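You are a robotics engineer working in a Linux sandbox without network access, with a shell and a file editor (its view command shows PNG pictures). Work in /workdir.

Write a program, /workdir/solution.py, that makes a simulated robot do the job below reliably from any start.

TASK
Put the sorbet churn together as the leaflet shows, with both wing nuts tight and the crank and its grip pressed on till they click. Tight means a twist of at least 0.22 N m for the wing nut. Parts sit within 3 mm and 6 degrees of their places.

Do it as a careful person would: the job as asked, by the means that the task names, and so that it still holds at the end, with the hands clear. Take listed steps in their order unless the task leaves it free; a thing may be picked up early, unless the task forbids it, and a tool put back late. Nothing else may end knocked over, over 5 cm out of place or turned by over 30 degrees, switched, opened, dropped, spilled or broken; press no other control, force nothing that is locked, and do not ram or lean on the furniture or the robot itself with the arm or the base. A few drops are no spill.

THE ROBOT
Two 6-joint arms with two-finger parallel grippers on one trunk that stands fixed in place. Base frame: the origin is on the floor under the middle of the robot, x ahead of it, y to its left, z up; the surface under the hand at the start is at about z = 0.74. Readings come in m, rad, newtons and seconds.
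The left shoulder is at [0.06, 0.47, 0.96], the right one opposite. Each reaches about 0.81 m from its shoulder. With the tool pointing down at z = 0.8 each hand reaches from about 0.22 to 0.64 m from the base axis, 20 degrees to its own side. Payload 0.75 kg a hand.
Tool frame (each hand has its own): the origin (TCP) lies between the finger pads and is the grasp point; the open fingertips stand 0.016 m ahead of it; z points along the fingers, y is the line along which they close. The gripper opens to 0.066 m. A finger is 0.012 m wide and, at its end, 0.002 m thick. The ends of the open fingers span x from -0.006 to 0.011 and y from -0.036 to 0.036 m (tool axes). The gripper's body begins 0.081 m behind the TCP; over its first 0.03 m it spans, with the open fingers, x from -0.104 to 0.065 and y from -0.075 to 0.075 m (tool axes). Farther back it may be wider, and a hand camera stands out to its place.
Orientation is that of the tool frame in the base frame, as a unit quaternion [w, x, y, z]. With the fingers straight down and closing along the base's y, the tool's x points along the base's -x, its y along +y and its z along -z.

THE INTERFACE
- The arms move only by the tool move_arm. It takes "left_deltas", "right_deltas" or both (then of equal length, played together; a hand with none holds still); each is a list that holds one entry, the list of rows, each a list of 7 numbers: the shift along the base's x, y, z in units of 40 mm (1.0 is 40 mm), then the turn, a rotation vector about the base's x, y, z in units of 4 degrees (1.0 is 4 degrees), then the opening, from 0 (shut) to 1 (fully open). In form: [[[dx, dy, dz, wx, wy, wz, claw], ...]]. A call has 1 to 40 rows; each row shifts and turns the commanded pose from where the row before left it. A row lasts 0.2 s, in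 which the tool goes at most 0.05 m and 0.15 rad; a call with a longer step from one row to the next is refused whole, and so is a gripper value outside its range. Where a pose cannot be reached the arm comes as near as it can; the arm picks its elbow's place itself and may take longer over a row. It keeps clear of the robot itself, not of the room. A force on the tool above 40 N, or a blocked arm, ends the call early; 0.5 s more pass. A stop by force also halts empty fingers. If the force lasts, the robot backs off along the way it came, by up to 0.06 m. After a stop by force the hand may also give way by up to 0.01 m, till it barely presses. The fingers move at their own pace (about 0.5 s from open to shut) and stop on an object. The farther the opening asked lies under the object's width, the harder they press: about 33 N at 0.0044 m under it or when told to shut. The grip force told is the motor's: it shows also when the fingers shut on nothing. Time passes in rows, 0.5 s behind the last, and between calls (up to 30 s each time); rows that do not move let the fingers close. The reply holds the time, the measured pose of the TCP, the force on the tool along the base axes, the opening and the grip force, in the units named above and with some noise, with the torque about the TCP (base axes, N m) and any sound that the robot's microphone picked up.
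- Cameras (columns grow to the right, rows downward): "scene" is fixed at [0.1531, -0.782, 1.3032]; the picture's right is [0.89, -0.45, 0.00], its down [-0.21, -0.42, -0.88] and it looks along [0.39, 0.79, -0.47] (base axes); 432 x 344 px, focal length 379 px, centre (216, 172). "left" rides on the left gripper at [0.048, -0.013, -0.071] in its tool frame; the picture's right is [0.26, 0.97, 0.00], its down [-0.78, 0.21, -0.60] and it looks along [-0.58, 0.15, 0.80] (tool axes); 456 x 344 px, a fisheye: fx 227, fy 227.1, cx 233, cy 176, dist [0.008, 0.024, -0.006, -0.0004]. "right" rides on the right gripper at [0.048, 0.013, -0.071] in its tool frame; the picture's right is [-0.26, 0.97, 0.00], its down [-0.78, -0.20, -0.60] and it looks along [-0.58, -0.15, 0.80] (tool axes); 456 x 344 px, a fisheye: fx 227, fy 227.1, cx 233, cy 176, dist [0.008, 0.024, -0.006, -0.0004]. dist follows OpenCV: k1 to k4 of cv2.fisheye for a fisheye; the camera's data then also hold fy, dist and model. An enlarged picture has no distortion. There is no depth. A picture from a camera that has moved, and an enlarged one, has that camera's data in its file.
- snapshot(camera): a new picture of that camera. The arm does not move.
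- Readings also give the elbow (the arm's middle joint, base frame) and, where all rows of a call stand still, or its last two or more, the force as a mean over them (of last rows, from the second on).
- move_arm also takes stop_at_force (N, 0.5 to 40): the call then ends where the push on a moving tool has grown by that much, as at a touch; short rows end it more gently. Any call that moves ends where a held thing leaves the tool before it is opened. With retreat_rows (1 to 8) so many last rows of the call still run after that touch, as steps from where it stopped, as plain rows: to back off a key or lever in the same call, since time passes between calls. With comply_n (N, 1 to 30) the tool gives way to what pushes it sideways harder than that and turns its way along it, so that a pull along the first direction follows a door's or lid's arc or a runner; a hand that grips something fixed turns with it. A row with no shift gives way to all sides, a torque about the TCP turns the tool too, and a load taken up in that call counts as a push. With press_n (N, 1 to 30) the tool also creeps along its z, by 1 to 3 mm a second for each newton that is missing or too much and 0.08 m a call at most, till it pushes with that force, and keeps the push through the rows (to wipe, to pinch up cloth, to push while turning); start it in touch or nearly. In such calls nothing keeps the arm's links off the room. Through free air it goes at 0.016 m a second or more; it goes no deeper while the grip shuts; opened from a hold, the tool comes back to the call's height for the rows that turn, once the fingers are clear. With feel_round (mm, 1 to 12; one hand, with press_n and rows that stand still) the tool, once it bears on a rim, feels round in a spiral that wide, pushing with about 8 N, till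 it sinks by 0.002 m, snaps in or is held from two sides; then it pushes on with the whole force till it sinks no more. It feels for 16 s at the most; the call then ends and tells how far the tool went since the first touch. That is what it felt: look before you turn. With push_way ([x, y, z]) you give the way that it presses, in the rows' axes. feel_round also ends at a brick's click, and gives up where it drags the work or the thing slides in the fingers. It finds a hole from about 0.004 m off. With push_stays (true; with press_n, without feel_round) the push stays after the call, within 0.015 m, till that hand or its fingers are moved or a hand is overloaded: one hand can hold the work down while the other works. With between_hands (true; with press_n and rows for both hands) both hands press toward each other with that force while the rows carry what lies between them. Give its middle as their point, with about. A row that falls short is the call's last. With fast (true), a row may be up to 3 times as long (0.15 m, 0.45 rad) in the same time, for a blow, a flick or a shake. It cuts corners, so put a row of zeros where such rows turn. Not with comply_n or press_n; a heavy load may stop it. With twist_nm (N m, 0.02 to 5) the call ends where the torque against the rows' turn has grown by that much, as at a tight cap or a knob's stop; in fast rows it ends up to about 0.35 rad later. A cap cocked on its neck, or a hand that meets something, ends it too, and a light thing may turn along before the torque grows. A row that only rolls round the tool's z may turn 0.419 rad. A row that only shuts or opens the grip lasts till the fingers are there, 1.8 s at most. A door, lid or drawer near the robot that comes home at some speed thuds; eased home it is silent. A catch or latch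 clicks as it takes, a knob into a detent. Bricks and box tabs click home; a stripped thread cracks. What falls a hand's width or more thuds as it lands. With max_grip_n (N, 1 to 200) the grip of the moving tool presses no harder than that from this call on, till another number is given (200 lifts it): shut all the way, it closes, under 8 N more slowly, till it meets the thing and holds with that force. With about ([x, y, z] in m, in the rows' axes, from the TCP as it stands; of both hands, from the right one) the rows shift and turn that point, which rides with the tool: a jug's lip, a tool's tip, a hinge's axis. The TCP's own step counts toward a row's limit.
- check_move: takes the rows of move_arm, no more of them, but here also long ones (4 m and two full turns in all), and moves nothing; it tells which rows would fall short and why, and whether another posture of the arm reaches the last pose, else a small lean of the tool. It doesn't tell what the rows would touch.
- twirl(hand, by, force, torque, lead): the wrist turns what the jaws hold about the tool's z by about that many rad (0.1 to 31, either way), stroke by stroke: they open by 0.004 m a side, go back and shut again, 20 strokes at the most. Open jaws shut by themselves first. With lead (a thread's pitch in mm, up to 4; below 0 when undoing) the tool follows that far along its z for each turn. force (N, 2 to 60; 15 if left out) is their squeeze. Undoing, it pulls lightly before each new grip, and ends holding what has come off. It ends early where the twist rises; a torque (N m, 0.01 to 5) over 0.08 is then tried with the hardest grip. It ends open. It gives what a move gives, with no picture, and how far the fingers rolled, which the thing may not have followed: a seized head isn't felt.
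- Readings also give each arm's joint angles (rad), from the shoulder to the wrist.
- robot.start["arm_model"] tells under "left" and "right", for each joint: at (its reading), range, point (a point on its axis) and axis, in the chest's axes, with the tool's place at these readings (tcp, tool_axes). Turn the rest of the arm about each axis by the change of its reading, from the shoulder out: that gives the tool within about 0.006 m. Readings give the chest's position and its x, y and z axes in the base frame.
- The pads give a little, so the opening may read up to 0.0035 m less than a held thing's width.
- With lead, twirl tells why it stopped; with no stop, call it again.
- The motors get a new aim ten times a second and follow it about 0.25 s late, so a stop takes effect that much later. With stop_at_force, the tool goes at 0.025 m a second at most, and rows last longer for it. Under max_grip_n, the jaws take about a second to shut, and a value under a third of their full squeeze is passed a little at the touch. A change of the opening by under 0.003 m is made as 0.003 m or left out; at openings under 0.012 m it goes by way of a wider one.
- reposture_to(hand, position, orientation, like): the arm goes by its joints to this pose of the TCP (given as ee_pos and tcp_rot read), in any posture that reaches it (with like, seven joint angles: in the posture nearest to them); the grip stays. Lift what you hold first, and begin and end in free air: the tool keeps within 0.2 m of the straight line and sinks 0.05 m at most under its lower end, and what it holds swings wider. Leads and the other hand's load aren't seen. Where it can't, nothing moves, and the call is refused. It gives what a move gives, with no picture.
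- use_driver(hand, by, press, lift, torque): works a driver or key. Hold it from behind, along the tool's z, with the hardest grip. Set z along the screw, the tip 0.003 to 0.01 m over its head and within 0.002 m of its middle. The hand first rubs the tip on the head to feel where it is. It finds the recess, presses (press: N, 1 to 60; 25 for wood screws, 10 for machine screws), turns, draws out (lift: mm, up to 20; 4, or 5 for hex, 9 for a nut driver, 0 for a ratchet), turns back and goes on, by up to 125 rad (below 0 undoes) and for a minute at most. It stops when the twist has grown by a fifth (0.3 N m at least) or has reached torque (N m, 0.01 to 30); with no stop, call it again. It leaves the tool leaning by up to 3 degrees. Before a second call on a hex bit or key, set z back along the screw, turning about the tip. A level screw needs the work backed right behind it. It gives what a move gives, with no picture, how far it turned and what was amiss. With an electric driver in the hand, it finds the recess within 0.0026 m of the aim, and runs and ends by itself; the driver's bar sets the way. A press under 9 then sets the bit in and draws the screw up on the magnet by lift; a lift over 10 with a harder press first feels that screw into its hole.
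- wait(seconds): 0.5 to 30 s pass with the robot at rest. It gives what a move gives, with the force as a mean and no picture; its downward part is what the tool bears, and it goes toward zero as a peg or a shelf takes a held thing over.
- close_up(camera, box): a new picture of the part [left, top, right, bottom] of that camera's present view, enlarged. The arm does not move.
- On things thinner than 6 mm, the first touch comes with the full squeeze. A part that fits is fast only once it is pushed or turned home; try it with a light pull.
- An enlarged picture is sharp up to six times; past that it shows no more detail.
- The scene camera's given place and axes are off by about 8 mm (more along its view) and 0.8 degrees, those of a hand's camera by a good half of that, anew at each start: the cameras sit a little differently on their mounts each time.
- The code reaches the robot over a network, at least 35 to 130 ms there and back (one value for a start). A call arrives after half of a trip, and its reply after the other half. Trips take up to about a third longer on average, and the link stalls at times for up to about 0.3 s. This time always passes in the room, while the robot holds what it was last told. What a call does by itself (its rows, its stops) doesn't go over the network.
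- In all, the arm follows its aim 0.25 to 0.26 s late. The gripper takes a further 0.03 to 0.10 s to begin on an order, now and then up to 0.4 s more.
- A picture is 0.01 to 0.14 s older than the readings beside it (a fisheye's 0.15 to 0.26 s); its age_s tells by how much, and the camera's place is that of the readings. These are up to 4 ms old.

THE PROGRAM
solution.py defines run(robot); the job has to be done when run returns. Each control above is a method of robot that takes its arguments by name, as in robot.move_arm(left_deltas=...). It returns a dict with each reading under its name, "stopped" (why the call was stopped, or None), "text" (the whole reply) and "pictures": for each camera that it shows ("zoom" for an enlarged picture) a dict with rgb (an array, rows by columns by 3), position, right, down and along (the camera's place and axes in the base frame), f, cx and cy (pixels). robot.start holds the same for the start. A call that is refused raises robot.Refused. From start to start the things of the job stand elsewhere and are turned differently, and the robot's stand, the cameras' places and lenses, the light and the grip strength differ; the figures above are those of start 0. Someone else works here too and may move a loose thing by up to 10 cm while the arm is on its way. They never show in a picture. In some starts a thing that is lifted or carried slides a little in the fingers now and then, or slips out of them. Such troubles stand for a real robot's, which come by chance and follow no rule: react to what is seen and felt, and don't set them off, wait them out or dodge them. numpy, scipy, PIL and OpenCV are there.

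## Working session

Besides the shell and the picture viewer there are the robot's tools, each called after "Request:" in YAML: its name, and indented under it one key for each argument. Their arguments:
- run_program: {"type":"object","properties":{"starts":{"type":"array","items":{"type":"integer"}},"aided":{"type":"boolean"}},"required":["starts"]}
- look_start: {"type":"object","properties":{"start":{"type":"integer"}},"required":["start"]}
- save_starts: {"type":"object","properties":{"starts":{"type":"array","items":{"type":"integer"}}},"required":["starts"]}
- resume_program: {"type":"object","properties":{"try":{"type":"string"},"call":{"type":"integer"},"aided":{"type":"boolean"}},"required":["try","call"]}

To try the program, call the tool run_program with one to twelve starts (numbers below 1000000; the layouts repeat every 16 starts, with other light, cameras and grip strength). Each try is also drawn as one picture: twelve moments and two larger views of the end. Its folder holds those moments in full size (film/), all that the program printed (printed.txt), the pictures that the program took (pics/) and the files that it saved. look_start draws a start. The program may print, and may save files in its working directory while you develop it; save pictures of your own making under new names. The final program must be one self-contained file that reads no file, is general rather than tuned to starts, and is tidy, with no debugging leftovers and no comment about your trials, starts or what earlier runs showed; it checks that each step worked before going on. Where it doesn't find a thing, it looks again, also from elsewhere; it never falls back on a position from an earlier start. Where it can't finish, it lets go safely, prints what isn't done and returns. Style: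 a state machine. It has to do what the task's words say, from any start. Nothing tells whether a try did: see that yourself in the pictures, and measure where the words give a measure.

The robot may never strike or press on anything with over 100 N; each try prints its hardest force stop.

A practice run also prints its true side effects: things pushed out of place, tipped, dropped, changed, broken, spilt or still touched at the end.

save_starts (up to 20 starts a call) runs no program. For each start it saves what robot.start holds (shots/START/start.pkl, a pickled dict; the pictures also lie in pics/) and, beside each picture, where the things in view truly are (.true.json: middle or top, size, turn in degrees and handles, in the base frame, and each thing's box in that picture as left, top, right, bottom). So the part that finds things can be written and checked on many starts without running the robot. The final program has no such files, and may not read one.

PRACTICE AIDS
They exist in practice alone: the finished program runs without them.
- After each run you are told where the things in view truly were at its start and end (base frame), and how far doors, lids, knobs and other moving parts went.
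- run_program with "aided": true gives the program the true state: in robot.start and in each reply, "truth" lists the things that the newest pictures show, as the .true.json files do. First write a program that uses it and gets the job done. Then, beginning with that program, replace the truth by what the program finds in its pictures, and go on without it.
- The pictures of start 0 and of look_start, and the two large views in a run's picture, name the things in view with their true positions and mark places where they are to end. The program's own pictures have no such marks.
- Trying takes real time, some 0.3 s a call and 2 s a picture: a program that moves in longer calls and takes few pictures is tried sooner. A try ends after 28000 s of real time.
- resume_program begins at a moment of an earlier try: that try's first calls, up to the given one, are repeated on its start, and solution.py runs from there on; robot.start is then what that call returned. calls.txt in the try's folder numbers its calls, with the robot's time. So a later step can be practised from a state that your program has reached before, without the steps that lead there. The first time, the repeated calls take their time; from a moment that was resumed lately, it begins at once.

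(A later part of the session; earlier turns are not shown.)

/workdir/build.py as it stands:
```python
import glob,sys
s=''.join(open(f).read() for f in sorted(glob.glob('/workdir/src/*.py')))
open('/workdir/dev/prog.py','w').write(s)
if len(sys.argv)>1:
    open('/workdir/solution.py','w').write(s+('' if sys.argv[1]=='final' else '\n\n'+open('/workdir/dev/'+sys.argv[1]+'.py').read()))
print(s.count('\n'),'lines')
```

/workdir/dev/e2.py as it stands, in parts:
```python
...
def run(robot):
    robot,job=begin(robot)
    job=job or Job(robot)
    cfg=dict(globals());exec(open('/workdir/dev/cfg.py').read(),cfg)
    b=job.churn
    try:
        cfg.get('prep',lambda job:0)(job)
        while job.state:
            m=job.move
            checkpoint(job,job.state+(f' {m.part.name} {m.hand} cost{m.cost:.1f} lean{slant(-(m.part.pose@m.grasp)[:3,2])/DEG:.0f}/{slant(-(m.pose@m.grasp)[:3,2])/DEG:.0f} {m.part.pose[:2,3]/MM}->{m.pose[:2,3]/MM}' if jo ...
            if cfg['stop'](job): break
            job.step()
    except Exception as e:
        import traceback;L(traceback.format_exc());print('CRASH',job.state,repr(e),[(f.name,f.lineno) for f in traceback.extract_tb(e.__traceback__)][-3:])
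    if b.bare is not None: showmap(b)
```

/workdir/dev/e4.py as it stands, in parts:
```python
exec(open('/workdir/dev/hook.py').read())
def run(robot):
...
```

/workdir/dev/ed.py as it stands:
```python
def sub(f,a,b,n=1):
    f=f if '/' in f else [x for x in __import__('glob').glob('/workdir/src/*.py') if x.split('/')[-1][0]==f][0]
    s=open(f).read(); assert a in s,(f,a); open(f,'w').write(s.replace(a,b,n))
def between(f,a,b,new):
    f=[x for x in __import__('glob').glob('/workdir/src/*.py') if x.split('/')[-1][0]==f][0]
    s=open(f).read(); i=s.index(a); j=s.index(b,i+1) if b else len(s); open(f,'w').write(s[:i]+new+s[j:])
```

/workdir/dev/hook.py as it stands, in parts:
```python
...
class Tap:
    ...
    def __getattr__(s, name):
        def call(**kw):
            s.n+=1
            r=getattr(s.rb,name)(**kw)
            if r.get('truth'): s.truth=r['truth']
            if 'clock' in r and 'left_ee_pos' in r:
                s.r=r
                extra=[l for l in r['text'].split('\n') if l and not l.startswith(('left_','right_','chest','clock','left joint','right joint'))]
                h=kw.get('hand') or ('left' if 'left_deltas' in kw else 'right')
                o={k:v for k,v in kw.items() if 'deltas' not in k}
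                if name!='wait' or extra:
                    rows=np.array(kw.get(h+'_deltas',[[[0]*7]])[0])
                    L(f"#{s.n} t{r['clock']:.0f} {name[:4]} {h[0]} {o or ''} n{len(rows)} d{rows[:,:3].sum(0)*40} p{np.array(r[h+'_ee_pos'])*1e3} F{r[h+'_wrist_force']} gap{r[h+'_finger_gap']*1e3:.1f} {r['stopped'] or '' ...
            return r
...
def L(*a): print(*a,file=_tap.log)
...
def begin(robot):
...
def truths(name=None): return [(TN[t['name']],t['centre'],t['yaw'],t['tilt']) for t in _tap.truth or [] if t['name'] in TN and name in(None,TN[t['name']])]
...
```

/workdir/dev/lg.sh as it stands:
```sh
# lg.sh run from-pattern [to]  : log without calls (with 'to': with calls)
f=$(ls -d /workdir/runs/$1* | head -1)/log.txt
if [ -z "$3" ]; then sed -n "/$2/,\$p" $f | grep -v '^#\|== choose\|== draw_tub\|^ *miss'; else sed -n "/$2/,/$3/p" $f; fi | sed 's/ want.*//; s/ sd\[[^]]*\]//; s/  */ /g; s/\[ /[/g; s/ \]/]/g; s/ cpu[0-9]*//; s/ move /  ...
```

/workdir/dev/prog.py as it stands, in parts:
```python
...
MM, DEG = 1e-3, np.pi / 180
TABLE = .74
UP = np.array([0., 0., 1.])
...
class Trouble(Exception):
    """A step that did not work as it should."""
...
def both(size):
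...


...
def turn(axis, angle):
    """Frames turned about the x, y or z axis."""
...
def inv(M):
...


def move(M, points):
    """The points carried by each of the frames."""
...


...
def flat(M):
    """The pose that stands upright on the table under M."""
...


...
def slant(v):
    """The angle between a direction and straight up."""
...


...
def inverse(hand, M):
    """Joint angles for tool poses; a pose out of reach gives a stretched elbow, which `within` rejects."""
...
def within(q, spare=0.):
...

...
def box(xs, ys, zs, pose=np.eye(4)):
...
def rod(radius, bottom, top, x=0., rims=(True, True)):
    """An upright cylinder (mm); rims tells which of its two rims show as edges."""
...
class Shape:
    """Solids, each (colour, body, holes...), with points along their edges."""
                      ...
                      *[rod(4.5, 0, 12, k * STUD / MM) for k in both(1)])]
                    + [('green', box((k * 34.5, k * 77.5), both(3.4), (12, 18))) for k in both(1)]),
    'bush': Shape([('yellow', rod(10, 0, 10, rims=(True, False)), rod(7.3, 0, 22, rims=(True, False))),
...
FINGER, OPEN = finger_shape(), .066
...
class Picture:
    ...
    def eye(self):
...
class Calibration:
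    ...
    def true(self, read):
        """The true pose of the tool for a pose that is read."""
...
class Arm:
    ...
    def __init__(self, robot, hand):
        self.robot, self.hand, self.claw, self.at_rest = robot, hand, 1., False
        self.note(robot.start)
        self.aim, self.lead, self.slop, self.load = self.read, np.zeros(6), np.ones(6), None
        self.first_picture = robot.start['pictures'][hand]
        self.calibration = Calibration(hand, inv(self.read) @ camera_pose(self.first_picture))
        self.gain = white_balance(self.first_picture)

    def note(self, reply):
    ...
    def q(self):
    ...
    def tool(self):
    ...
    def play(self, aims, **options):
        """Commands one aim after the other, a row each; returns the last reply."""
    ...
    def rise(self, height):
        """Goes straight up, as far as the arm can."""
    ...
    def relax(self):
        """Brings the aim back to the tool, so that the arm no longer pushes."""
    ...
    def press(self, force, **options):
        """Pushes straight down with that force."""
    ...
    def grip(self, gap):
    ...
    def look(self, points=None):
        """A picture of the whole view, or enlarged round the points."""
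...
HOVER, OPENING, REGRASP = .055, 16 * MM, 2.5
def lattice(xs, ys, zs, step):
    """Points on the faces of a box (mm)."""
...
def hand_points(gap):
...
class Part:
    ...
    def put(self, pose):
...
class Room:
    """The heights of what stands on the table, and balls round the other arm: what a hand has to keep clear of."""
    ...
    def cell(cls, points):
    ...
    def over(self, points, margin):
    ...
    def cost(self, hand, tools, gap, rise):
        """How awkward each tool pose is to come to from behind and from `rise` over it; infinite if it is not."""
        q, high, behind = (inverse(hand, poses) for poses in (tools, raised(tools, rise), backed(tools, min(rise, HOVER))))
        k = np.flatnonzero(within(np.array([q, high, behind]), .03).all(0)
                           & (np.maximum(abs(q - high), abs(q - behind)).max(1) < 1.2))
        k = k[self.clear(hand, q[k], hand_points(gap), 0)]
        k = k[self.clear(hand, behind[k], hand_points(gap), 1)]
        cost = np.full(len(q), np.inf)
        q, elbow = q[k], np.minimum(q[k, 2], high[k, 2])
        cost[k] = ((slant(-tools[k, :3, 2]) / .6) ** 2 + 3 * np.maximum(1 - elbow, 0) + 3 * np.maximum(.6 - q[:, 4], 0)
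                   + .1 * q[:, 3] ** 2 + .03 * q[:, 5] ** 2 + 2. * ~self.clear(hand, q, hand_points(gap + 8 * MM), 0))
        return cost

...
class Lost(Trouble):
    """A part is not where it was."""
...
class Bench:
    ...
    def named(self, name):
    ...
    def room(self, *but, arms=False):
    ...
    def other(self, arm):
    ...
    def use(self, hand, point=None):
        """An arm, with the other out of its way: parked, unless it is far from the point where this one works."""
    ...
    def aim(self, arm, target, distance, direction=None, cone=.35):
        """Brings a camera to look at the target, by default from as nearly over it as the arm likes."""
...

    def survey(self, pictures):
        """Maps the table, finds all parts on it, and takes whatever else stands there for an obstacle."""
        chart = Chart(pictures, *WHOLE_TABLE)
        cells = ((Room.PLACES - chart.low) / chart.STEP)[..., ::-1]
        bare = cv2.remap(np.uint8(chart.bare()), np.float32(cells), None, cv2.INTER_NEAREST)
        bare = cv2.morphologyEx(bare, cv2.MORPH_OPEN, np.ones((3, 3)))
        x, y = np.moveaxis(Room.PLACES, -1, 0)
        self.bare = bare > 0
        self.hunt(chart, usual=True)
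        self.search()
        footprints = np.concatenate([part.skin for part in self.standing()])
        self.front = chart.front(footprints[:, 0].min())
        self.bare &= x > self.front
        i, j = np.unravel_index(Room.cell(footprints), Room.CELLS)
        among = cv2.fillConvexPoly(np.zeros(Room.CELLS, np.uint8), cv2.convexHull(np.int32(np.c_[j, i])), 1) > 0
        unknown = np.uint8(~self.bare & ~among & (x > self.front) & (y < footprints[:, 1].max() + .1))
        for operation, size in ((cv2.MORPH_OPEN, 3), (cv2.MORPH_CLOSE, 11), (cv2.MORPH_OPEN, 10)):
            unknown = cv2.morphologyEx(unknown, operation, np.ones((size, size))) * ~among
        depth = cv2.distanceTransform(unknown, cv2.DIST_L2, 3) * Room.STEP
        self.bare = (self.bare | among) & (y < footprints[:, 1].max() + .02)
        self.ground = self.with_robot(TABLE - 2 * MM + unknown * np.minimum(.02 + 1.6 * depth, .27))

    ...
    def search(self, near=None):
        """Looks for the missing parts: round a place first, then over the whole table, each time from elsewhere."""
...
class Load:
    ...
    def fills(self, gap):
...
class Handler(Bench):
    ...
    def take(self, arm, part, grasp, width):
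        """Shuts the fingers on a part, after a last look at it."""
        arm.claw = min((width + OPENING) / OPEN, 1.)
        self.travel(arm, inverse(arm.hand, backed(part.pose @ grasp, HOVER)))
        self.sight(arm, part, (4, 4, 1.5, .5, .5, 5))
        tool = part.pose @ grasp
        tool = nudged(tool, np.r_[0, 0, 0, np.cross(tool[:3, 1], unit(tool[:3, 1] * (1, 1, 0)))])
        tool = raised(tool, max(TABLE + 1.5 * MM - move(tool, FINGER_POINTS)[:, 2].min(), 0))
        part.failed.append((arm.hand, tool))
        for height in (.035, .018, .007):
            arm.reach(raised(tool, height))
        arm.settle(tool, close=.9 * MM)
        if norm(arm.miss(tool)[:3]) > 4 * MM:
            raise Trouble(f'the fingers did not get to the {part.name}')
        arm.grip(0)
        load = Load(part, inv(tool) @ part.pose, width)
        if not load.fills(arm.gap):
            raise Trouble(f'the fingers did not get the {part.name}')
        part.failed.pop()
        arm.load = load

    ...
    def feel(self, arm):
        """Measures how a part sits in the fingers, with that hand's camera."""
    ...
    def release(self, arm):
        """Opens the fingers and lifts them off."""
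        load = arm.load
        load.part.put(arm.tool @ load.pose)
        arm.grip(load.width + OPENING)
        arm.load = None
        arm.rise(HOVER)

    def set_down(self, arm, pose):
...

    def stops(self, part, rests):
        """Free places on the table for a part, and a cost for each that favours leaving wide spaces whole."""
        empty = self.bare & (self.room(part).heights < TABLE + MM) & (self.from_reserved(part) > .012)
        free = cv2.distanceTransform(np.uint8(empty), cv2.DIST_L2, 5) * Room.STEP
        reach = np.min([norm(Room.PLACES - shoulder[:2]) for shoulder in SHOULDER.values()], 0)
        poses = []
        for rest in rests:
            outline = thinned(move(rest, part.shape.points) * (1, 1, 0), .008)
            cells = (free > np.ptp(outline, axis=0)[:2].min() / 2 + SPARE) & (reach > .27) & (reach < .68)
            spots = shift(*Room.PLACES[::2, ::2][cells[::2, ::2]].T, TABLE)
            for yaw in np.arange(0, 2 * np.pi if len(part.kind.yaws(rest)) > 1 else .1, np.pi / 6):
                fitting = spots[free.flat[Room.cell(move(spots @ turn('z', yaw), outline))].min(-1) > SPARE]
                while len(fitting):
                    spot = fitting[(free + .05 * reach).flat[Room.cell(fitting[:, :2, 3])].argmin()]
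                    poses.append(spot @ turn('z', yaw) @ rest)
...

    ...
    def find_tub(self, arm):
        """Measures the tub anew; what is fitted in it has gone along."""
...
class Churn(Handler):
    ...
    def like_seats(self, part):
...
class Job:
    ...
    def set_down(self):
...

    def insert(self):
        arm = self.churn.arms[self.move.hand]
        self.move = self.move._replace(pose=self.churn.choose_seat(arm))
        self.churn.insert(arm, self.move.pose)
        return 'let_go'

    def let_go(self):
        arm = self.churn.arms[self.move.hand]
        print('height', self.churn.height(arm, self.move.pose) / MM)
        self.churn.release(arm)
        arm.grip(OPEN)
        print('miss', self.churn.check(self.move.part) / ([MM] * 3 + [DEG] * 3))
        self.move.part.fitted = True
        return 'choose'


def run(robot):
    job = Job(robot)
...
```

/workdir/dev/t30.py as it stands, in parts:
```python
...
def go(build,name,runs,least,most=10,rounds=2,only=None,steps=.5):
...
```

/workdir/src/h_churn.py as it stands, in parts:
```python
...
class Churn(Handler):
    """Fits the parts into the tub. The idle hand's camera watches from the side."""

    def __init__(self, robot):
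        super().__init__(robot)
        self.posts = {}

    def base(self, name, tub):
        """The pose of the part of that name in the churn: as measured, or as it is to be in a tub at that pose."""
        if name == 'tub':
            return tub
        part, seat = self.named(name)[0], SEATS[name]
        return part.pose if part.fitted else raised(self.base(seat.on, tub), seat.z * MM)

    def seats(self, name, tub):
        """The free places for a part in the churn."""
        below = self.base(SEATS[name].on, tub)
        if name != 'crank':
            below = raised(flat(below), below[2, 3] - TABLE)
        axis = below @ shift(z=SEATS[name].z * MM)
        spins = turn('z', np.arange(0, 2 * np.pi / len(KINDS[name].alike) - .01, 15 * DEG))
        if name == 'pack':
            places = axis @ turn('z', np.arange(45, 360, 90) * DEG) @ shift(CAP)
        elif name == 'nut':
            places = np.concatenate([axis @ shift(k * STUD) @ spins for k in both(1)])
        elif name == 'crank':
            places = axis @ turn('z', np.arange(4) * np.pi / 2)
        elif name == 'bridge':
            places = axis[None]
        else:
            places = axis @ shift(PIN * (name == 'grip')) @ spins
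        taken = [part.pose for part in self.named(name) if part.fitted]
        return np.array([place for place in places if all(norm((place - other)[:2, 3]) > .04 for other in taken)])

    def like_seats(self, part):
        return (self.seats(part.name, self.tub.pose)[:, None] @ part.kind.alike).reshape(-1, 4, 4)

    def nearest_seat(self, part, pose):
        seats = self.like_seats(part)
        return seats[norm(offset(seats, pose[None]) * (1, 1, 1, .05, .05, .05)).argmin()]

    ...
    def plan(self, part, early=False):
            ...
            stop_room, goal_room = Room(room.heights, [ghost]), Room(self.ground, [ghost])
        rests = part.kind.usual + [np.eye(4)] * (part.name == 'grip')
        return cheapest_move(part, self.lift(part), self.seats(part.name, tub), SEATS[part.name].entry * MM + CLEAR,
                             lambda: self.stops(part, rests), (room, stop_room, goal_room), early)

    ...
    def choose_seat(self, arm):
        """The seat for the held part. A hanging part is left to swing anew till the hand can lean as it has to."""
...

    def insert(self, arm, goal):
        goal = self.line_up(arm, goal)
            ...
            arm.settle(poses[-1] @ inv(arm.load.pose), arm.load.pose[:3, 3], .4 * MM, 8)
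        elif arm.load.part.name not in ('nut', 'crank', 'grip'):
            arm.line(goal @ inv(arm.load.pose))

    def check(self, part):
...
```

View /workdir/v/a.png

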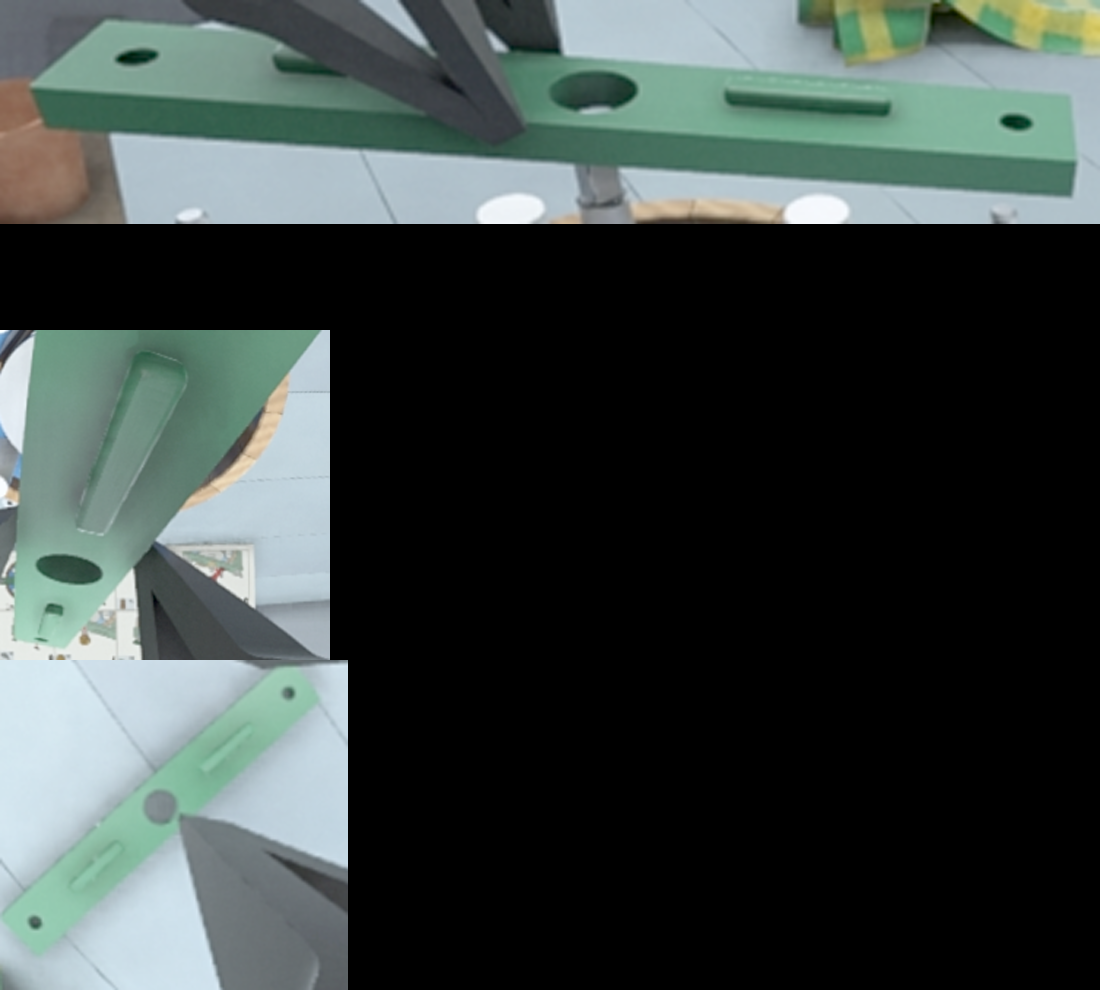

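```bash
cd /workdir && cat > dev/t37.py <<'E'
__name__='x';exec(open('/workdir/dev/t30.py').read())
def bridge(L=128,W=18,H=12,rc=11,rs=4.5,xs=112,r0=34.5,r1=77.5,rw=3.4,rh=18):
    return Shape([('green', box(both(L), both(W), (0, H)), rod(rc, 0, H), *[rod(rs, 0, H, k * xs) for k in both(1)])]
                    + [('green', box((k * r0, k * r1), both(rw), (H, rh))) for k in both(1)])
go(bridge,'bridge',['013_start0','013_start2','026_start2','027_start2'],.4,rounds=1,only='L W H rc rs xs r0 r1 rw rh'.split(),steps=.4)
E
time timeout 500 python3 dev/t37.py
```

```text
10 views
L 128 -> 128.8 [508.0, 510.0, 509.0, 510.0, 510.0]
W 18 -> 18.03 [478.0, 503.0, 510.0, 502.0, 483.0]
H 12 -> 12.46 [503.0, 507.0, 509.0, 510.0, 509.0]
rc 11 -> 11.1 [499.0, 507.0, 510.0, 509.0, 504.0]
rs 4.5 -> 4.53 [506.0, 508.0, 510.0, 510.0, 506.0]
xs 112 -> 112.47 [508.0, 509.0, 510.0, 511.0, 510.0]
r0 34.5 -> 34.68 [508.0, 509.0, 510.0, 511.0, 509.0]
r1 77.5 -> 77.57 [507.0, 509.0, 511.0, 509.0, 508.0]
rw 3.4 -> 2.65 [520.0, 510.0, 511.0, 509.0, 489.0]
rh 18 -> 17.39 [522.0, 521.0, 520.0, 518.0, 512.0]
{'L': np.float64(128.8), 'W': np.float64(18.03), 'H': np.float64(12.46), 'rc': np.float64(11.1), 'rs': np.float64(4.53), 'xs': np.float64(112.47), 'r0': np.float64(34.68), 'r1': np.float64(77.57), 'rw': np.float64(2.65), 'rh': np.float64(17.39)}
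real	0m29.315s
user	0m26.730s
sys	0m0.259s
```

```bash
cd /workdir && python3 - <<'E'
exec(open('dev/ed.py').read())
sub('b',"both(3.4), (12, 18)))","both(2.8), (12, 17.5)))")
sub('e',"""        cost[k] = ((slant(-tools[k, :3, 2]) / .6) ** 2 + 3 * np.maximum(1 - elbow, 0) + 3 * np.maximum(.6 - q[:, 4], 0)
""","""        cost[k] = ((slant(-tools[k, :3, 2]) / .6) ** 2 + 12 * np.maximum(1.05 - elbow, 0) ** 2 + 3 * np.maximum(.6 - q[:, 4], 0)
""")
sub('g',"""    def stops(self, part, rests):
        \"\"\"Free places on the table for a part, and a cost for each that favours leaving wide spaces whole.\"\"\"
""","""    def put_back(self, arm):
        \"\"\"Sets the held part down wherever the hand can.\"\"\"
        load = arm.load
        places, waste = self.stops(load.part)
        poses = (places[:, None] @ load.part.kind.alike).reshape(-1, 4, 4)
        costs = self.room().cost(arm.hand, poses @ inv(load.pose), load.width + OPENING, HOVER)
        if costs.min(initial=np.inf) == np.inf:
            raise Trouble(f'there is no place to set the {load.part.name} down')
        self.set_down(arm, poses[(costs + np.repeat(waste, len(load.part.kind.alike))).argmin()])

    def stops(self, part):
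        \"\"\"Free places on the table for a part, and a cost for each that favours leaving wide spaces whole.\"\"\"
""")
sub('g',"        for rest in rests:\n","        for rest in part.kind.usual + [np.eye(4)] * (part.name == 'grip'):\n")
sub('h',"        rests = part.kind.usual + [np.eye(4)] * (part.name == 'grip')\n","")
sub('h',"self.stops(part, rests)","self.stops(part)")
between('i',"    def __init__","    def survey",'''    def __init__(self, robot):
        self.churn, self.state, self.move = Churn(robot), 'survey', None
        self.trouble, self.mishaps = None, collections.Counter()

    @property
    def arm(self):
        return self.churn.arms[self.move.hand]

    def step(self):
        try:
            self.state = getattr(self, self.state)()
        except Trouble as trouble:
            print(f'{self.state}: {trouble}')
            self.trouble = trouble
            self.mishaps[self.move and self.move.part] += 1
            self.state = 'recover' if max(self.mishaps.values()) < PATIENCE else None

    def recover(self):
        """Frees the hands, and finds out where things are."""
        churn = self.churn
        for arm in churn.arms.values():
            if arm.load and not arm.load.fills(arm.gap):
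                arm.load.part.put(arm.tool @ arm.load.pose)
                self.trouble, arm.load = Lost(arm.load.part), None
            churn.back_out(arm)
        if isinstance(self.trouble, Lost):
            churn.find_again(self.trouble.part)
        if not (self.move and self.arm.load):
            return 'choose'
        churn.feel(self.arm)
        return 'insert' if self.move.is_goal and self.mishaps[self.move.part] % 3 else 'put_back'

    def put_back(self):
        self.churn.put_back(self.churn.use(self.move.hand))
        return 'choose'

''')
sub('i',"'crank', 'grip')\n","'crank', 'grip')\nPATIENCE = 8\n")
between('i',"    def insert","def run",'''    def insert(self):
        self.move = self.move._replace(pose=self.churn.choose_seat(self.arm))
        self.churn.insert(self.arm, self.move.pose)
        return 'let_go'

    def let_go(self):
        self.churn.release(self.arm)
        self.arm.grip(OPEN)
        return 'check'

    def check(self):
        print('miss', self.churn.check(self.move.part) / ([MM] * 3 + [DEG] * 3))
        self.move.part.fitted = True
        return 'choose'


''')
s=open('src/h_churn.py').read()+'''
    def back_out(self, arm):
        """Lifts a hand, and what it holds, clear of what is round it."""
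        if arm.load:
            arm.load.part.put(arm.tool @ arm.load.pose)
            lowest = arm.load.part.skin[:, 2].min()
            top = self.room().grown[2][Room.cell(arm.load.part.skin)].max()
            if lowest < top:
                arm.rise(top - lowest + 5 * MM)
            return
        if arm.claw == 0:
            arm.grip(arm.spread)
        if self.room().over(move(arm.tool, hand_points(arm.gap)), 2).min() < .02:
            arm.rise(HOVER)

    def find_again(self, part):
        """Looks for a part that is not where it was: in its seat if it may have fallen there, else round about."""
        if part is self.tub:
            return self.find_tub(self.use('right'))
        near = part.middle * (1, 1, 0) + UP * TABLE
        part.put(None)
        self.search(near)
'''
open('src/h_churn.py','w').write(s)
sub('g',"        arm.claw = min((width + OPENING) / OPEN, 1.)\n","        arm.spread = width + OPENING\n        arm.claw = min(arm.spread / OPEN, 1.)\n")
sub('g',"arm.grip(load.width + OPENING)","arm.grip(arm.spread)")
sub('d',"self.robot, self.hand, self.claw, self.at_rest = robot, hand, 1., False","self.robot, self.hand, self.claw, self.spread, self.at_rest = robot, hand, 1., OPEN, False")
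E
cat > dev/cfg.py <<'E'
def stop(job): return job.state=='insert' and job.move.part.name=='nut' or sum(job.mishaps.values())>2
def prep(job):
    job.mishaps=collections.Counter();p=job.churn.named('bridge')[0];p.put(flat(p.pose))
    for a in job.churn.arms.values(): a.slop=np.ones(6);a.spread=OPEN
E
python3 - <<'E'
s=open('/workdir/dev/hook.py').read()
s=s.replace("""F{r[h+'_wrist_force']} gap""","""F{r[h+'_wrist_force']} T{r[h+'_wrist_torque'][2]} gap""").replace("""{r['stopped'] or ''} {extra or ''}")""","""{[e[:260] for e in extra] or ''}")""")
open('/workdir/dev/hook.py','w').write(s)
E
python3 build.py e2; echo "025_start2 555" > resume.txt
```

```text
1917 lines
```

Request:
resume_program:
  try: "025_start2"
  call: 555
  aided: true

```text
start 2: the program ran to its end; ended at 877 s after 121 calls; force stops 0; side effects: churn nut1 is still touched; picture: runs/029_start2/film.png
truly, at the start (base frame, m): churn tub middle [0.518, 0.066, 0.839], turned -89.0 degrees; churn can middle [0.293, -0.095, 0.804], turned -162.0 degrees; cold pack middle [0.462, -0.13, 0.814], turned 93.0 degrees; cold pack middle [0.297, 0.035, 0.814], turned -94.0 degrees; cold pack middle [0.299, -0.192, 0.814], turned -5.0 degrees; cold pack middle [0.325, 0.171, 0.814], turned 135.0 degrees; dasher middle [0.511, 0.398, 0.747], turned -78.0 degrees; can lid middle [0.563, -0.179, 0.755], turned -173.0 degrees; churn bridge middle [0.482, 0.287, 0.749], turned -177.0 degrees; brass bush middle [0.361, -0.305, 0.751], turned -2.0 degrees; wing nut middle [0.487, -0.384, 0.751], turned -166.0 degrees; wing nut middle [0.551, -0.277, 0.751], turned 4.0 degrees; crank middle [0.477, -0.333, 0.751], turned 179.0 degrees; crank grip middle [0.618, -0.351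, 0.754], turned -83.0 degrees
truly, at the end (base frame, m): churn tub middle [0.377, -0.098, 0.839], turned -32.0 degrees; churn can middle [0.377, -0.099, 0.822], turned -162.0 degrees; cold pack middle [0.44, -0.084, 0.832], turned 104.0 degrees; cold pack middle [0.317, -0.112, 0.832], turned -77.0 degrees; cold pack middle [0.394, -0.157, 0.832], turned 14.0 degrees; cold pack middle [0.364, -0.036, 0.832], turned -169.0 degrees; dasher middle [0.377, -0.099, 0.861], turned -166.0 degrees; can lid middle [0.376, -0.099, 0.893], turned 125.0 degrees; churn bridge middle [0.377, -0.099, 0.921], turned 148.0 degrees; brass bush middle [0.377, -0.1, 0.925], turned -5.0 degrees; wing nut middle [0.488, -0.384, 0.807], turned -166.0 degrees; wing nut middle [0.551, -0.277, 0.751], turned 4.0 degrees; crank middle [0.477, -0.333, 0.751], turned 179.0 degrees; crank grip middle [0.618, -0.351, 0.754], turned -83.0 degrees; folded blue t-shirt middle [0.431, -0.555, 0.771], turned -89.0 degrees; folded blue t-shirt middle [0.43, -0.563, 0.75], turned -91.0 degrees
pick: the left arm stopped: stopped in row 6 (left hand): the held thing left the tool; the commanded pose is now the measured one
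miss [-0.   0.2  0.9 -0.3 -0.2 -0.2]
miss [ 0.  -0.7  0.5 -0.  -0.3 -0. ]
```

```bash
cd /workdir && W=250 sh dev/lg.sh 029_start2 '== insert' '== pick nut' | sed 's/ sd\[[^]]*\]//' | cut -c1-260
```

```text
== insert #597
#598 t785 r n14 d[142.5 302.4 -51.9] p[342.9 -374.3 1101.1] F[0.4 -1.9 5.3] T0.33 gap66.0 
#599 t789 l n19 d[-97.1 -389.6 180.2] p[375.8 -95.4 986.9] F[-7.8 18.6 -6.3] T-0.09 gap35.5 
 fit36 #601 whole q0.49 n448 d[-0.6 -4.3 -0.4 0.2 0.1 0.1] at[376.3 -101 739.3] y148.7
 fit37 #603 whole q0.61 n44 d[-1.5 -0.5 0.2 -0.1 -0.1 -0.1] at[375.4 -97.3 739.9] y148.5
 fit38 #603 bridge q0.54 n589 d[1 0.8 -0.5 0 -0.4 -0.1] at[380.7 -99.4 968.1] y-32.1
#604 t794 l n1 d[-3.9 5.5 19.3] p[375 -91.8 989.1] F[10.1 -22.6 -2.3] T0.03 gap35.5  miss[-3 -0.6 -0.7 -0.1 0.3 -0.2]
#605 t794 l n1 d[-3.5 -0.7 -0.4] p[372.1 -92.7 987.8] F[11.4 -27.6 -0.7] T0.1 gap35.5  miss[-0.1 0.3 0.7 0.2 -0.2 -0.1]
 fit39 #606 whole q0.50 n448 d[-0.2 -4.6 -0.1 0.2 0.1 0.1] at[376.6 -101.4 739.6] y148.7
 fit40 #608 whole q0.52 n50 d[-1.5 -0.7 0.3 0 -0.1 -0.1] at[375.4 -97.4 740] y148.5
 fit41 #608 bridge q0.53 n592 d[0.5 0 -0.2 0.1 -0.1 0.1] at[377.4 -97.1 968.8] y-31.2
#609 t798 l n1 d[0 0.5 -4.3] p[370.9 -92.1 983.9] F[11.9 -26.3 -1.3] T0.13 gap35.5  miss[0.6 -0.2 -0.2 -0.2 0.1 0.1]
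#610 t798 l n1 d[2.6 -0.5 -0.9] p[371.2 -92.4 983.1] F[5.2 -13.3 -5.2] T0.15 gap35.5  miss[0.4 0.1 0.6 0 0 0.1]
#611 t799 l n1 d[0.8 0.1 -26.2] p[372.8 -90.9 971.8] F[2.9 -7.7 0.6] T0.12 gap35.5  miss[-1.2 -1.2 -1.1 0.5 0 -0.3]
#612 t800 l n1 d[-4 -2.6 -9.6] p[370 -93.3 970] F[1.0 -1.8 3.1] T0.15 gap35.5  miss[1.7 1.2 -7.3 0.5 0.2 0.2]
#613 t801 l n1 d[3.5 2.9 -5.3] p[372.8 -91.1 964.2] F[-3.1 8.4 -1.7] T-0.13 gap35.5  miss[-1.1 -1 0.8 0 0.2 0]
#614 t802 l n1 d[-2.7 -1.8 -4.5] p[371.2 -91.9 959.6] F[-0.8 2.6 0.9] T0.15 gap35.5  miss[0.5 -0.2 0.1 -0.1 -0.2 -0.1]
#615 t803 l n1 d[1.5 0.7 -8.9] p[371.5 -92.8 954] F[0.1 -1.3 7.0] T0.16 gap35.5  miss[0.2 0.7 -3.3 -0.2 0.1 0.1]
#616 t803 l n1 d[0.2 0.8 -0.3] p[371.3 -92.2 948.4] F[2.1 -3.8 1.3] T0.11 gap35.5  miss[0.5 0.2 2.3 -0.1 0.1 0.1]
#617 t804 l n1 d[0.4 0.6 -12.1] p[371.3 -91.1 939.5] F[0.3 -1.1 2.3] T0.15 gap35.5  miss[0.5 -0.8 1.2 0 -0.3 -0.5]
#618 t805 l n1 d[0.5 -0.6 -7.8] p[371.3 -91.8 931.7] F[-0.3 -1.1 2.5] T0.16 gap35.5  miss[0.6 -0.1 0 0 -0.1 0.2]
#619 t806 l n1 d[0.5 0 -3] p[371.7 -91.8 930.3] F[-0.5 -2.3 3.9] T0.17 gap35.5  miss[0.2 -0.1 -1.6 0.1 0 0.2]
== let_go #619
#620 t807 l n1 d[0 0 0] p[372.7 -92.1 930] F[2.1 -5.7 3.7] T0.19 gap51.5 
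#621 t809 l n6 d[0.3 -2 82.9] p[373.6 -94.4 991.5] F[1.8 -3.1 -6.7] T-0.13 gap51.5  miss[-1.2 1.8 -6.5 0.8 0.1 -0.3]
#622 t810 l n1 d[0 0 0] p[373.6 -94.3 993] F[3.7 -10.4 -3.9] T0.01 gap65.5 
== check #622
 fit42 #623 whole q0.48 n325 d[0.2 -5.9 0.4 0 0 0.2] at[377.1 -102.6 740.1] y148.8
 fit43 #625 whole q0.52 n218 d[-0.5 -0.1 -0.1 0.2 -0.7 0.1] at[376.3 -96.8 739.7] y148.7
 fit44 #625 bridge q0.57 n523 d[0 0.3 0.8 -0.3 -0.2 -0.2] at[376.8 -96.5 910.6] y-31.6
 fit45 #625 bridge q0.57 n521 d[0.2 0.2 -0.7 -0.2 -0.2 0] at[376.9 -96.5 910.6] y-31.6
== choose #625
== pick bush right cost0.0 lean0/0 [361.9 -304.8]->[376.9 -96.5] #625
#626 t819 l n30 d[-172.7 769.3 128.7] p[204.1 676.5 1148.7] F[5.0 7.1 5.8] T0.06 gap65.5 
#627 t822 r n13 d[13.2 66.6 -275.7] p[357.3 -307.4 826.9] F[2.4 0.6 5.1] T-0.03 gap48.0 
 fit46 #629 bush q0.58 n219 d[-0.9 1.4 -0.6 0.1 -0.1 0] at[361 -303.4 739.2] y0.0
#630 t824 r n2 d[2.2 3.5 -20.9] p[358.3 -304.1 805.9] F[2.3 0.6 5.2] T-0.06 gap48.0  miss[1.6 -0.2 -0.3 0.1 -0.1 0.3]
#631 t825 r n2 d[2.4 -2 -17.1] p[360.1 -303.5 788.3] F[1.7 0.5 5.0] T-0.11 gap48.0  miss[0 -0.9 0.4 -0.2 0.3 -0.2]
#632 t826 r n1 d[0.2 -1.2 -10.4] p[359.7 -305.3 777.4] F[2.7 1.1 5.1] T0.0 gap48.0  miss[0.5 0.8 0.4 0.1 -0.2 0]
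#633 t827 r n1 d[0.2 2.4 -6.3] p[360.9 -305.1 770.7] F[1.6 0.3 3.6] T-0.08 gap48.0  miss[-0.6 0.6 0.2 0.1 0.1 0]
#634 t828 r n1 d[0 0 0] p[360.5 -304.7 770.4] F[-1.4 -0.5 4.8] T0.06 gap29.7 
#635 t830 r n6 d[5.3 3.6 64.2] p[360.3 -302.9 823.4] F[-0.4 0.0 -9.1] T-0.06 gap29.7  miss[-0.4 -1.4 1.7 0.3 -0.2 0.3]
 fit47 #637 bush q0.65 n192 d[0.6 0.7 0.6 0.3 -1.2 -0] at[362.1 -301.6 792.7] y0.1
== insert #637
#638 t836 l n20 d[146.5 -509.2 -21.1] p[345.9 167.8 1123.4] F[-5.6 4.9 -3.1] T-0.25 gap65.5 
#639 t840 r n13 d[11.9 204.4 178.8] p[377.5 -96.9 1006.2] F[-11.3 -15.0 -7.8] T0.02 gap29.7 
 fit48 #641 whole q0.43 n337 d[0.3 1.6 0.4 0.8 -0.1 0.3] at[377.2 -95.1 740.2] y148.9
 fit49 #643 whole q0.41 n442 d[-1.4 1.3 1.4 0.6 0.2 0.4] at[375.5 -95.4 741.1] y149.0
 fit50 #643 bush q0.58 n264 d[-0.3 1.6 -0.8 -0.7 0.4 0] at[378.2 -93.8 973.6] y-1.6
 fit51 #643 dasher q0.46 n114 d[-0.1 0 -0.3 0 -0.2 0] at[379 -98.5 762.7] y13.1
#644 t844 r n1 d[-1.3 -7.3 8.1] p[376.6 -100.3 1005.1] F[14.3 16.5 3.6] T-0.01 gap29.7  miss[-0.8 0.1 -1.9 0.2 0.2 -0.1]
 fit52 #646 whole q0.43 n338 d[1 0.8 0.7 0.7 -0.3 0.2] at[377.9 -95.9 740.4] y148.8
 fit53 #647 whole q0.43 n430 d[-2 2.5 1.6 0.7 0.4 0.1] at[374.9 -94.2 741.4] y148.8
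 fit54 #647 bush q0.56 n261 d[-0.7 -0.2 -0.3 -0.3 0.6 0.1] at[377.1 -96.9 972.3] y-1.4
 fit55 #647 dasher q0.49 n105 d[-0.1 0 -0.2 0 0 -0.1] at[378.9 -98.5 762.5] y13.0
#648 t848 r n1 d[-2.3 2 -6.5] p[376.7 -100.4 998.7] F[15.8 16.2 2.9] T0.04 gap29.7  miss[-0.5 0.3 -0.3 0.3 -0.4 0]
#649 t849 r n1 d[-0.3 0 -0.3] p[376 -99.5 998.3] F[10.3 11.1 0.3] T-0.01 gap29.7  miss[0.2 -0.7 0.1 -0.5 0.3 0.1]
#650 t850 r n1 d[3.1 0.1 -8] p[375.2 -100.7 1000.6] F[-11.8 -12.2 -6.6] T-0.03 gap29.7  miss[1 0.5 -2.2 0 -0.1 -0.3]
#651 t850 r n1 d[0.7 -0.8 -5.4] p[376.5 -99.9 1000.1] F[0.2 1.8 4.3] T0.04 gap29.7  miss[-0.3 -0.3 -1.7 -0.2 0.3 0.1]
#652 t851 r n1 d[-1.4 -0.7 -1.9] p[376.2 -100.4 997.7] F[-1.6 -1.4 1.4] T-0.02 gap29.7  miss[0 0.3 0.8 0 -0.4 0.1]
#653 t852 r n1 d[-1.7 2.2 -10.2] p[375.6 -101.3 982.7] F[5.8 6.3 3.7] T0.04 gap29.7  miss[0.6 1.2 3.7 0.2 -0.4 0.1]
#654 t853 r n1 d[0.6 1.1 -6.4] p[376.4 -99.6 979.1] F[4.8 3.8 4.0] T0.02 gap29.7  miss[-0.2 -0.5 -1.7 -0.2 0.2 -0.1]
#655 t854 r n1 d[0.4 -1.2 -10.8] p[376.2 -101.2 970.6] F[2.4 1.3 4.2] T0.03 gap29.7  miss[0.1 1.1 -2.2 -0.1 0.2 -0.1]
#656 t855 r n1 d[-0.9 1.6 -12.2] p[376.5 -100.5 957.8] F[1.3 0.8 4.4] T0.0 gap29.7  miss[-0.2 0.4 0.6 0.2 0.1 -0]
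#657 t856 r n1 d[0.4 -0.3 -8.3] p[376.5 -99.9 949.2] F[2.0 1.0 4.1] T-0.01 gap29.7  miss[-0.1 -0.2 0.3 -0.1 0.2 -0.1]
#658 t856 r n1 d[1 -1.2 -3.7] p[376.2 -100 946] F[1.4 1.3 5.6] T0.04 gap29.7  miss[0.2 -0.1 -0.5 0 0.2 0]
== let_go #658
#659 t857 r n1 d[0 0 0] p[376.1 -100.1 945] F[-0.6 -0.4 3.9] T0.0 gap47.8 
#660 t859 r n6 d[1.3 1.4 74.9] p[377.4 -99.2 1003.1] F[0.5 1.4 -6.9] T0.0 gap47.8  miss[-1.5 -1 -3.1 -0.4 -0.1 -0.1]
#661 t860 r n1 d[0 0 0] p[377.6 -98.4 1006.2] F[12.5 12.9 3.3] T-0.03 gap65.8 
== check #661
 fit56 #663 whole q0.48 n424 d[-0.2 1 0.6 0.7 0 0.2] at[376.7 -95.7 740.3] y148.9
 fit57 #664 whole q0.39 n409 d[-3.7 6.3 3.1 0.6 0.7 -0.2] at[373.2 -90.4 742.9] y148.4
 fit58 #664 bush q0.57 n203 d[0 -0.7 0.5 0 -0.3 0] at[376.9 -97.2 913.1] y-1.6
 fit59 #664 bush q0.58 n203 d[0.1 -0.7 -0.1 0 -0.1 0] at[376.9 -97.2 913.1] y-1.6
== choose #664
== pick nut right cost0.0 lean0/0 [487.6 -384.8]->[281.3 -38.4] #664
== insert #676
```

```bash
cd /workdir && python3 -c "
import json
for t in json.load(open('shots/2/pics/000_scene.true.json'))['things'] if isinstance(json.load(open('shots/2/pics/000_scene.true.json')),dict) else json.load(open('shots/2/pics/000_scene.true.json')): print(t['name'],t.get('size'))
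" 2>&1 | sort -u | head -14
cat > dev/e5.py <<'E'
exec(open('/workdir/dev/hook.py').read())
def run(robot):
    robot,job=begin(robot)
    b=job.churn;a=job.arm;o=b.other(a);nut=a.load.part
    def see(tag):
        p=o.look(move(goal,lattice(both(25),both(25),(-15,20),20)));cv2.imwrite(f'{_tap.n}_{tag}.png',p.rgb[...,::-1])
        L('   ',tag,'q6',round(a.q[5],2),'tool',(a.tool[:3,3]-goal[:3,3])/MM,[t for t in truths('nut') if t[1][2]>.8])
    def roll(ang,step=.41,**k):
        n=int(abs(ang)/step)+1
        return a.play(a.aim@turn('z',np.arange(1,n+1)*ang/n),**k)
    seats=b.like_seats(nut);tools=seats@inv(a.load.pose);q=inverse(a.hand,tools);ok=within(q,.05)
    goal=seats[np.where(ok,q[:,5],9).argmin()]
    b.insert(a,goal);see('in')
    a.press(3);see('pressed')
    a.load=None
    try: roll(5.3,press_n=3,push_way=[0,0,-1])
    except Trouble as t: L(t);roll(5.3,.14,press_n=3,push_way=[0,0,-1])
    see('rolled')
    a.relax();a.grip(.05);see('open')
    roll(-np.pi);see('back');a.grip(0);roll(np.pi,twist_nm=.2);see('stroke');a.grip(.05);roll(-np.pi)
    for by in (3.1,10):
        r=a.note(robot.twirl(hand=a.hand,by=by,lead=1.25,torque=.25));a.at_rest=False;see(f'twirl{by}')
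E
python3 build.py e5; echo "029_start2 676" > resume.txt
```

```text
brass bush [0.032, 0.03, 0.022]
can lid [0.094, 0.094, 0.03]
churn bridge [0.256, 0.036, 0.018]
churn can [0.09, 0.09, 0.128]
churn tub [0.252, 0.194, 0.198]
cold pack [0.099, 0.037, 0.148]
crank [0.026, 0.095, 0.036]
crank grip [0.029, 0.029, 0.055]
dasher [0.079, 0.014, 0.198]
wing nut [0.042, 0.02, 0.022]
1917 lines
```

Request:
resume_program:
  try: "029_start2"
  call: 676
  aided: true

```text
start 2: the program crashed; ended at 887 s after 5 calls; force stops 0; side effects: churn nut1 is still touched; churn bush does not stay where it was left; picture: runs/030_start2/film.png
truly, at the start (base frame, m): churn tub middle [0.518, 0.066, 0.839], turned -89.0 degrees; churn can middle [0.293, -0.095, 0.804], turned -162.0 degrees; cold pack middle [0.462, -0.13, 0.814], turned 93.0 degrees; cold pack middle [0.297, 0.035, 0.814], turned -94.0 degrees; cold pack middle [0.299, -0.192, 0.814], turned -5.0 degrees; cold pack middle [0.325, 0.171, 0.814], turned 135.0 degrees; dasher middle [0.511, 0.398, 0.747], turned -78.0 degrees; can lid middle [0.563, -0.179, 0.755], turned -173.0 degrees; churn bridge middle [0.482, 0.287, 0.749], turned -177.0 degrees; brass bush middle [0.361, -0.305, 0.751], turned -2.0 degrees; wing nut middle [0.487, -0.384, 0.751], turned -166.0 degrees; wing nut middle [0.551, -0.277, 0.751], turned 4.0 degrees; crank middle [0.477, -0.333, 0.751], turned 179.0 degrees; crank grip middle [0.618, -0.351, 0.754], turned -83.0 degrees
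truly, at the end (base frame, m): churn tub middle [0.377, -0.098, 0.839], turned -32.0 degrees; churn can middle [0.377, -0.099, 0.822], turned -162.0 degrees; cold pack middle [0.44, -0.084, 0.832], turned 104.0 degrees; cold pack middle [0.317, -0.112, 0.832], turned -77.0 degrees; cold pack middle [0.394, -0.157, 0.832], turned 14.0 degrees; cold pack middle [0.364, -0.036, 0.832], turned -169.0 degrees; dasher middle [0.377, -0.1, 0.861], turned -166.0 degrees; can lid middle [0.377, -0.099, 0.893], turned 124.0 degrees; churn bridge middle [0.38, -0.104, 0.947], turned 151.0 degrees; brass bush middle [0.378, -0.103, 0.96], turned -7.0 degrees; wing nut middle [0.282, -0.04, 0.964], turned 44.0 degrees; wing nut middle [0.551, -0.277, 0.751], turned 4.0 degrees; crank middle [0.477, -0.333, 0.751], turned 179.0 degrees; crank grip middle [0.618, -0.351, 0.754], turned -83.0 degrees
Traceback (most recent call last):
  File "solution.py", line 1932, in run
    b.insert(a,goal);see('in')
    ~~~~~~~~^^^^^^^^
  File "solution.py", line 1766, in insert
    goal = self.line_up(arm, goal)
  File "solution.py", line 1719, in line_up
    self.gauge_load(arm)
    ~~~~~~~~~~~~~~~^^^^^
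  File "solution.py", line 1685, in gauge_load
    pictures = self.views(move(guess, part.shape.points), part, guess)
  File "solution.py", line 1678, in views
    raise Lost(self.tub)
<run_path>.Lost: the tub is not where it was
```

```bash
cd /workdir && python3 - <<'E'
s=open('dev/e2.py').read().replace("    if b.bare is not None","    if 'after' in cfg:\n        try: cfg['after'](job,robot)\n        except Exception as e:\n            import traceback;L(traceback.format_exc());print('CRASH after',repr(e))\n    if b.bare is not None")
open('dev/e2.py','w').write(s)
e=open('dev/e5.py').read();e=e[e.index("    b=job.churn"):]
open('dev/cfg.py','a').write("def after(job,robot):\n"+e)
E
python3 build.py e2; echo "025_start2 555" > resume.txt
```

```text
1917 lines
```

Request:
resume_program:
  try: "025_start2"
  call: 555
  aided: true

```text
start 2: the program ran to its end; ended at 913 s after 124 calls; force stops 0; side effects: churn nut1 is still touched; picture: runs/031_start2/film.png
truly, at the start (base frame, m): churn tub middle [0.518, 0.066, 0.839], turned -89.0 degrees; churn can middle [0.293, -0.095, 0.804], turned -162.0 degrees; cold pack middle [0.462, -0.13, 0.814], turned 93.0 degrees; cold pack middle [0.297, 0.035, 0.814], turned -94.0 degrees; cold pack middle [0.299, -0.192, 0.814], turned -5.0 degrees; cold pack middle [0.325, 0.171, 0.814], turned 135.0 degrees; dasher middle [0.511, 0.398, 0.747], turned -78.0 degrees; can lid middle [0.563, -0.179, 0.755], turned -173.0 degrees; churn bridge middle [0.482, 0.287, 0.749], turned -177.0 degrees; brass bush middle [0.361, -0.305, 0.751], turned -2.0 degrees; wing nut middle [0.487, -0.384, 0.751], turned -166.0 degrees; wing nut middle [0.551, -0.277, 0.751], turned 4.0 degrees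; crank middle [0.477, -0.333, 0.751], turned 179.0 degrees; crank grip middle [0.618, -0.351, 0.754], turned -83.0 degrees
truly, at the end (base frame, m): churn tub middle [0.377, -0.097, 0.839], turned -32.0 degrees; churn can middle [0.377, -0.098, 0.822], turned -162.0 degrees; cold pack middle [0.44, -0.084, 0.832], turned 104.0 degrees; cold pack middle [0.316, -0.111, 0.832], turned -78.0 degrees; cold pack middle [0.394, -0.157, 0.832], turned 14.0 degrees; cold pack middle [0.364, -0.035, 0.832], turned -169.0 degrees; dasher middle [0.378, -0.099, 0.861], turned -167.0 degrees; can lid middle [0.377, -0.099, 0.893], turned 124.0 degrees; churn bridge middle [0.378, -0.098, 0.921], turned 148.0 degrees; brass bush middle [0.378, -0.098, 0.925], turned -5.0 degrees; wing nut middle [0.282, -0.038, 0.94], turned 84.0 degrees; wing nut middle [0.551, -0.277, 0.751], turned 4.0 degrees; crank middle [0.477, -0.333, 0.751], turned 179.0 degrees; crank grip middle [0.618, -0.351, 0.754], turned -83.0 degrees
miss [ 0.1  0.4  1.4 -0.6 -0.2  0.2]
miss [ 0.4 -0.3  0.2 -0.1 -0.4  0.4]
```

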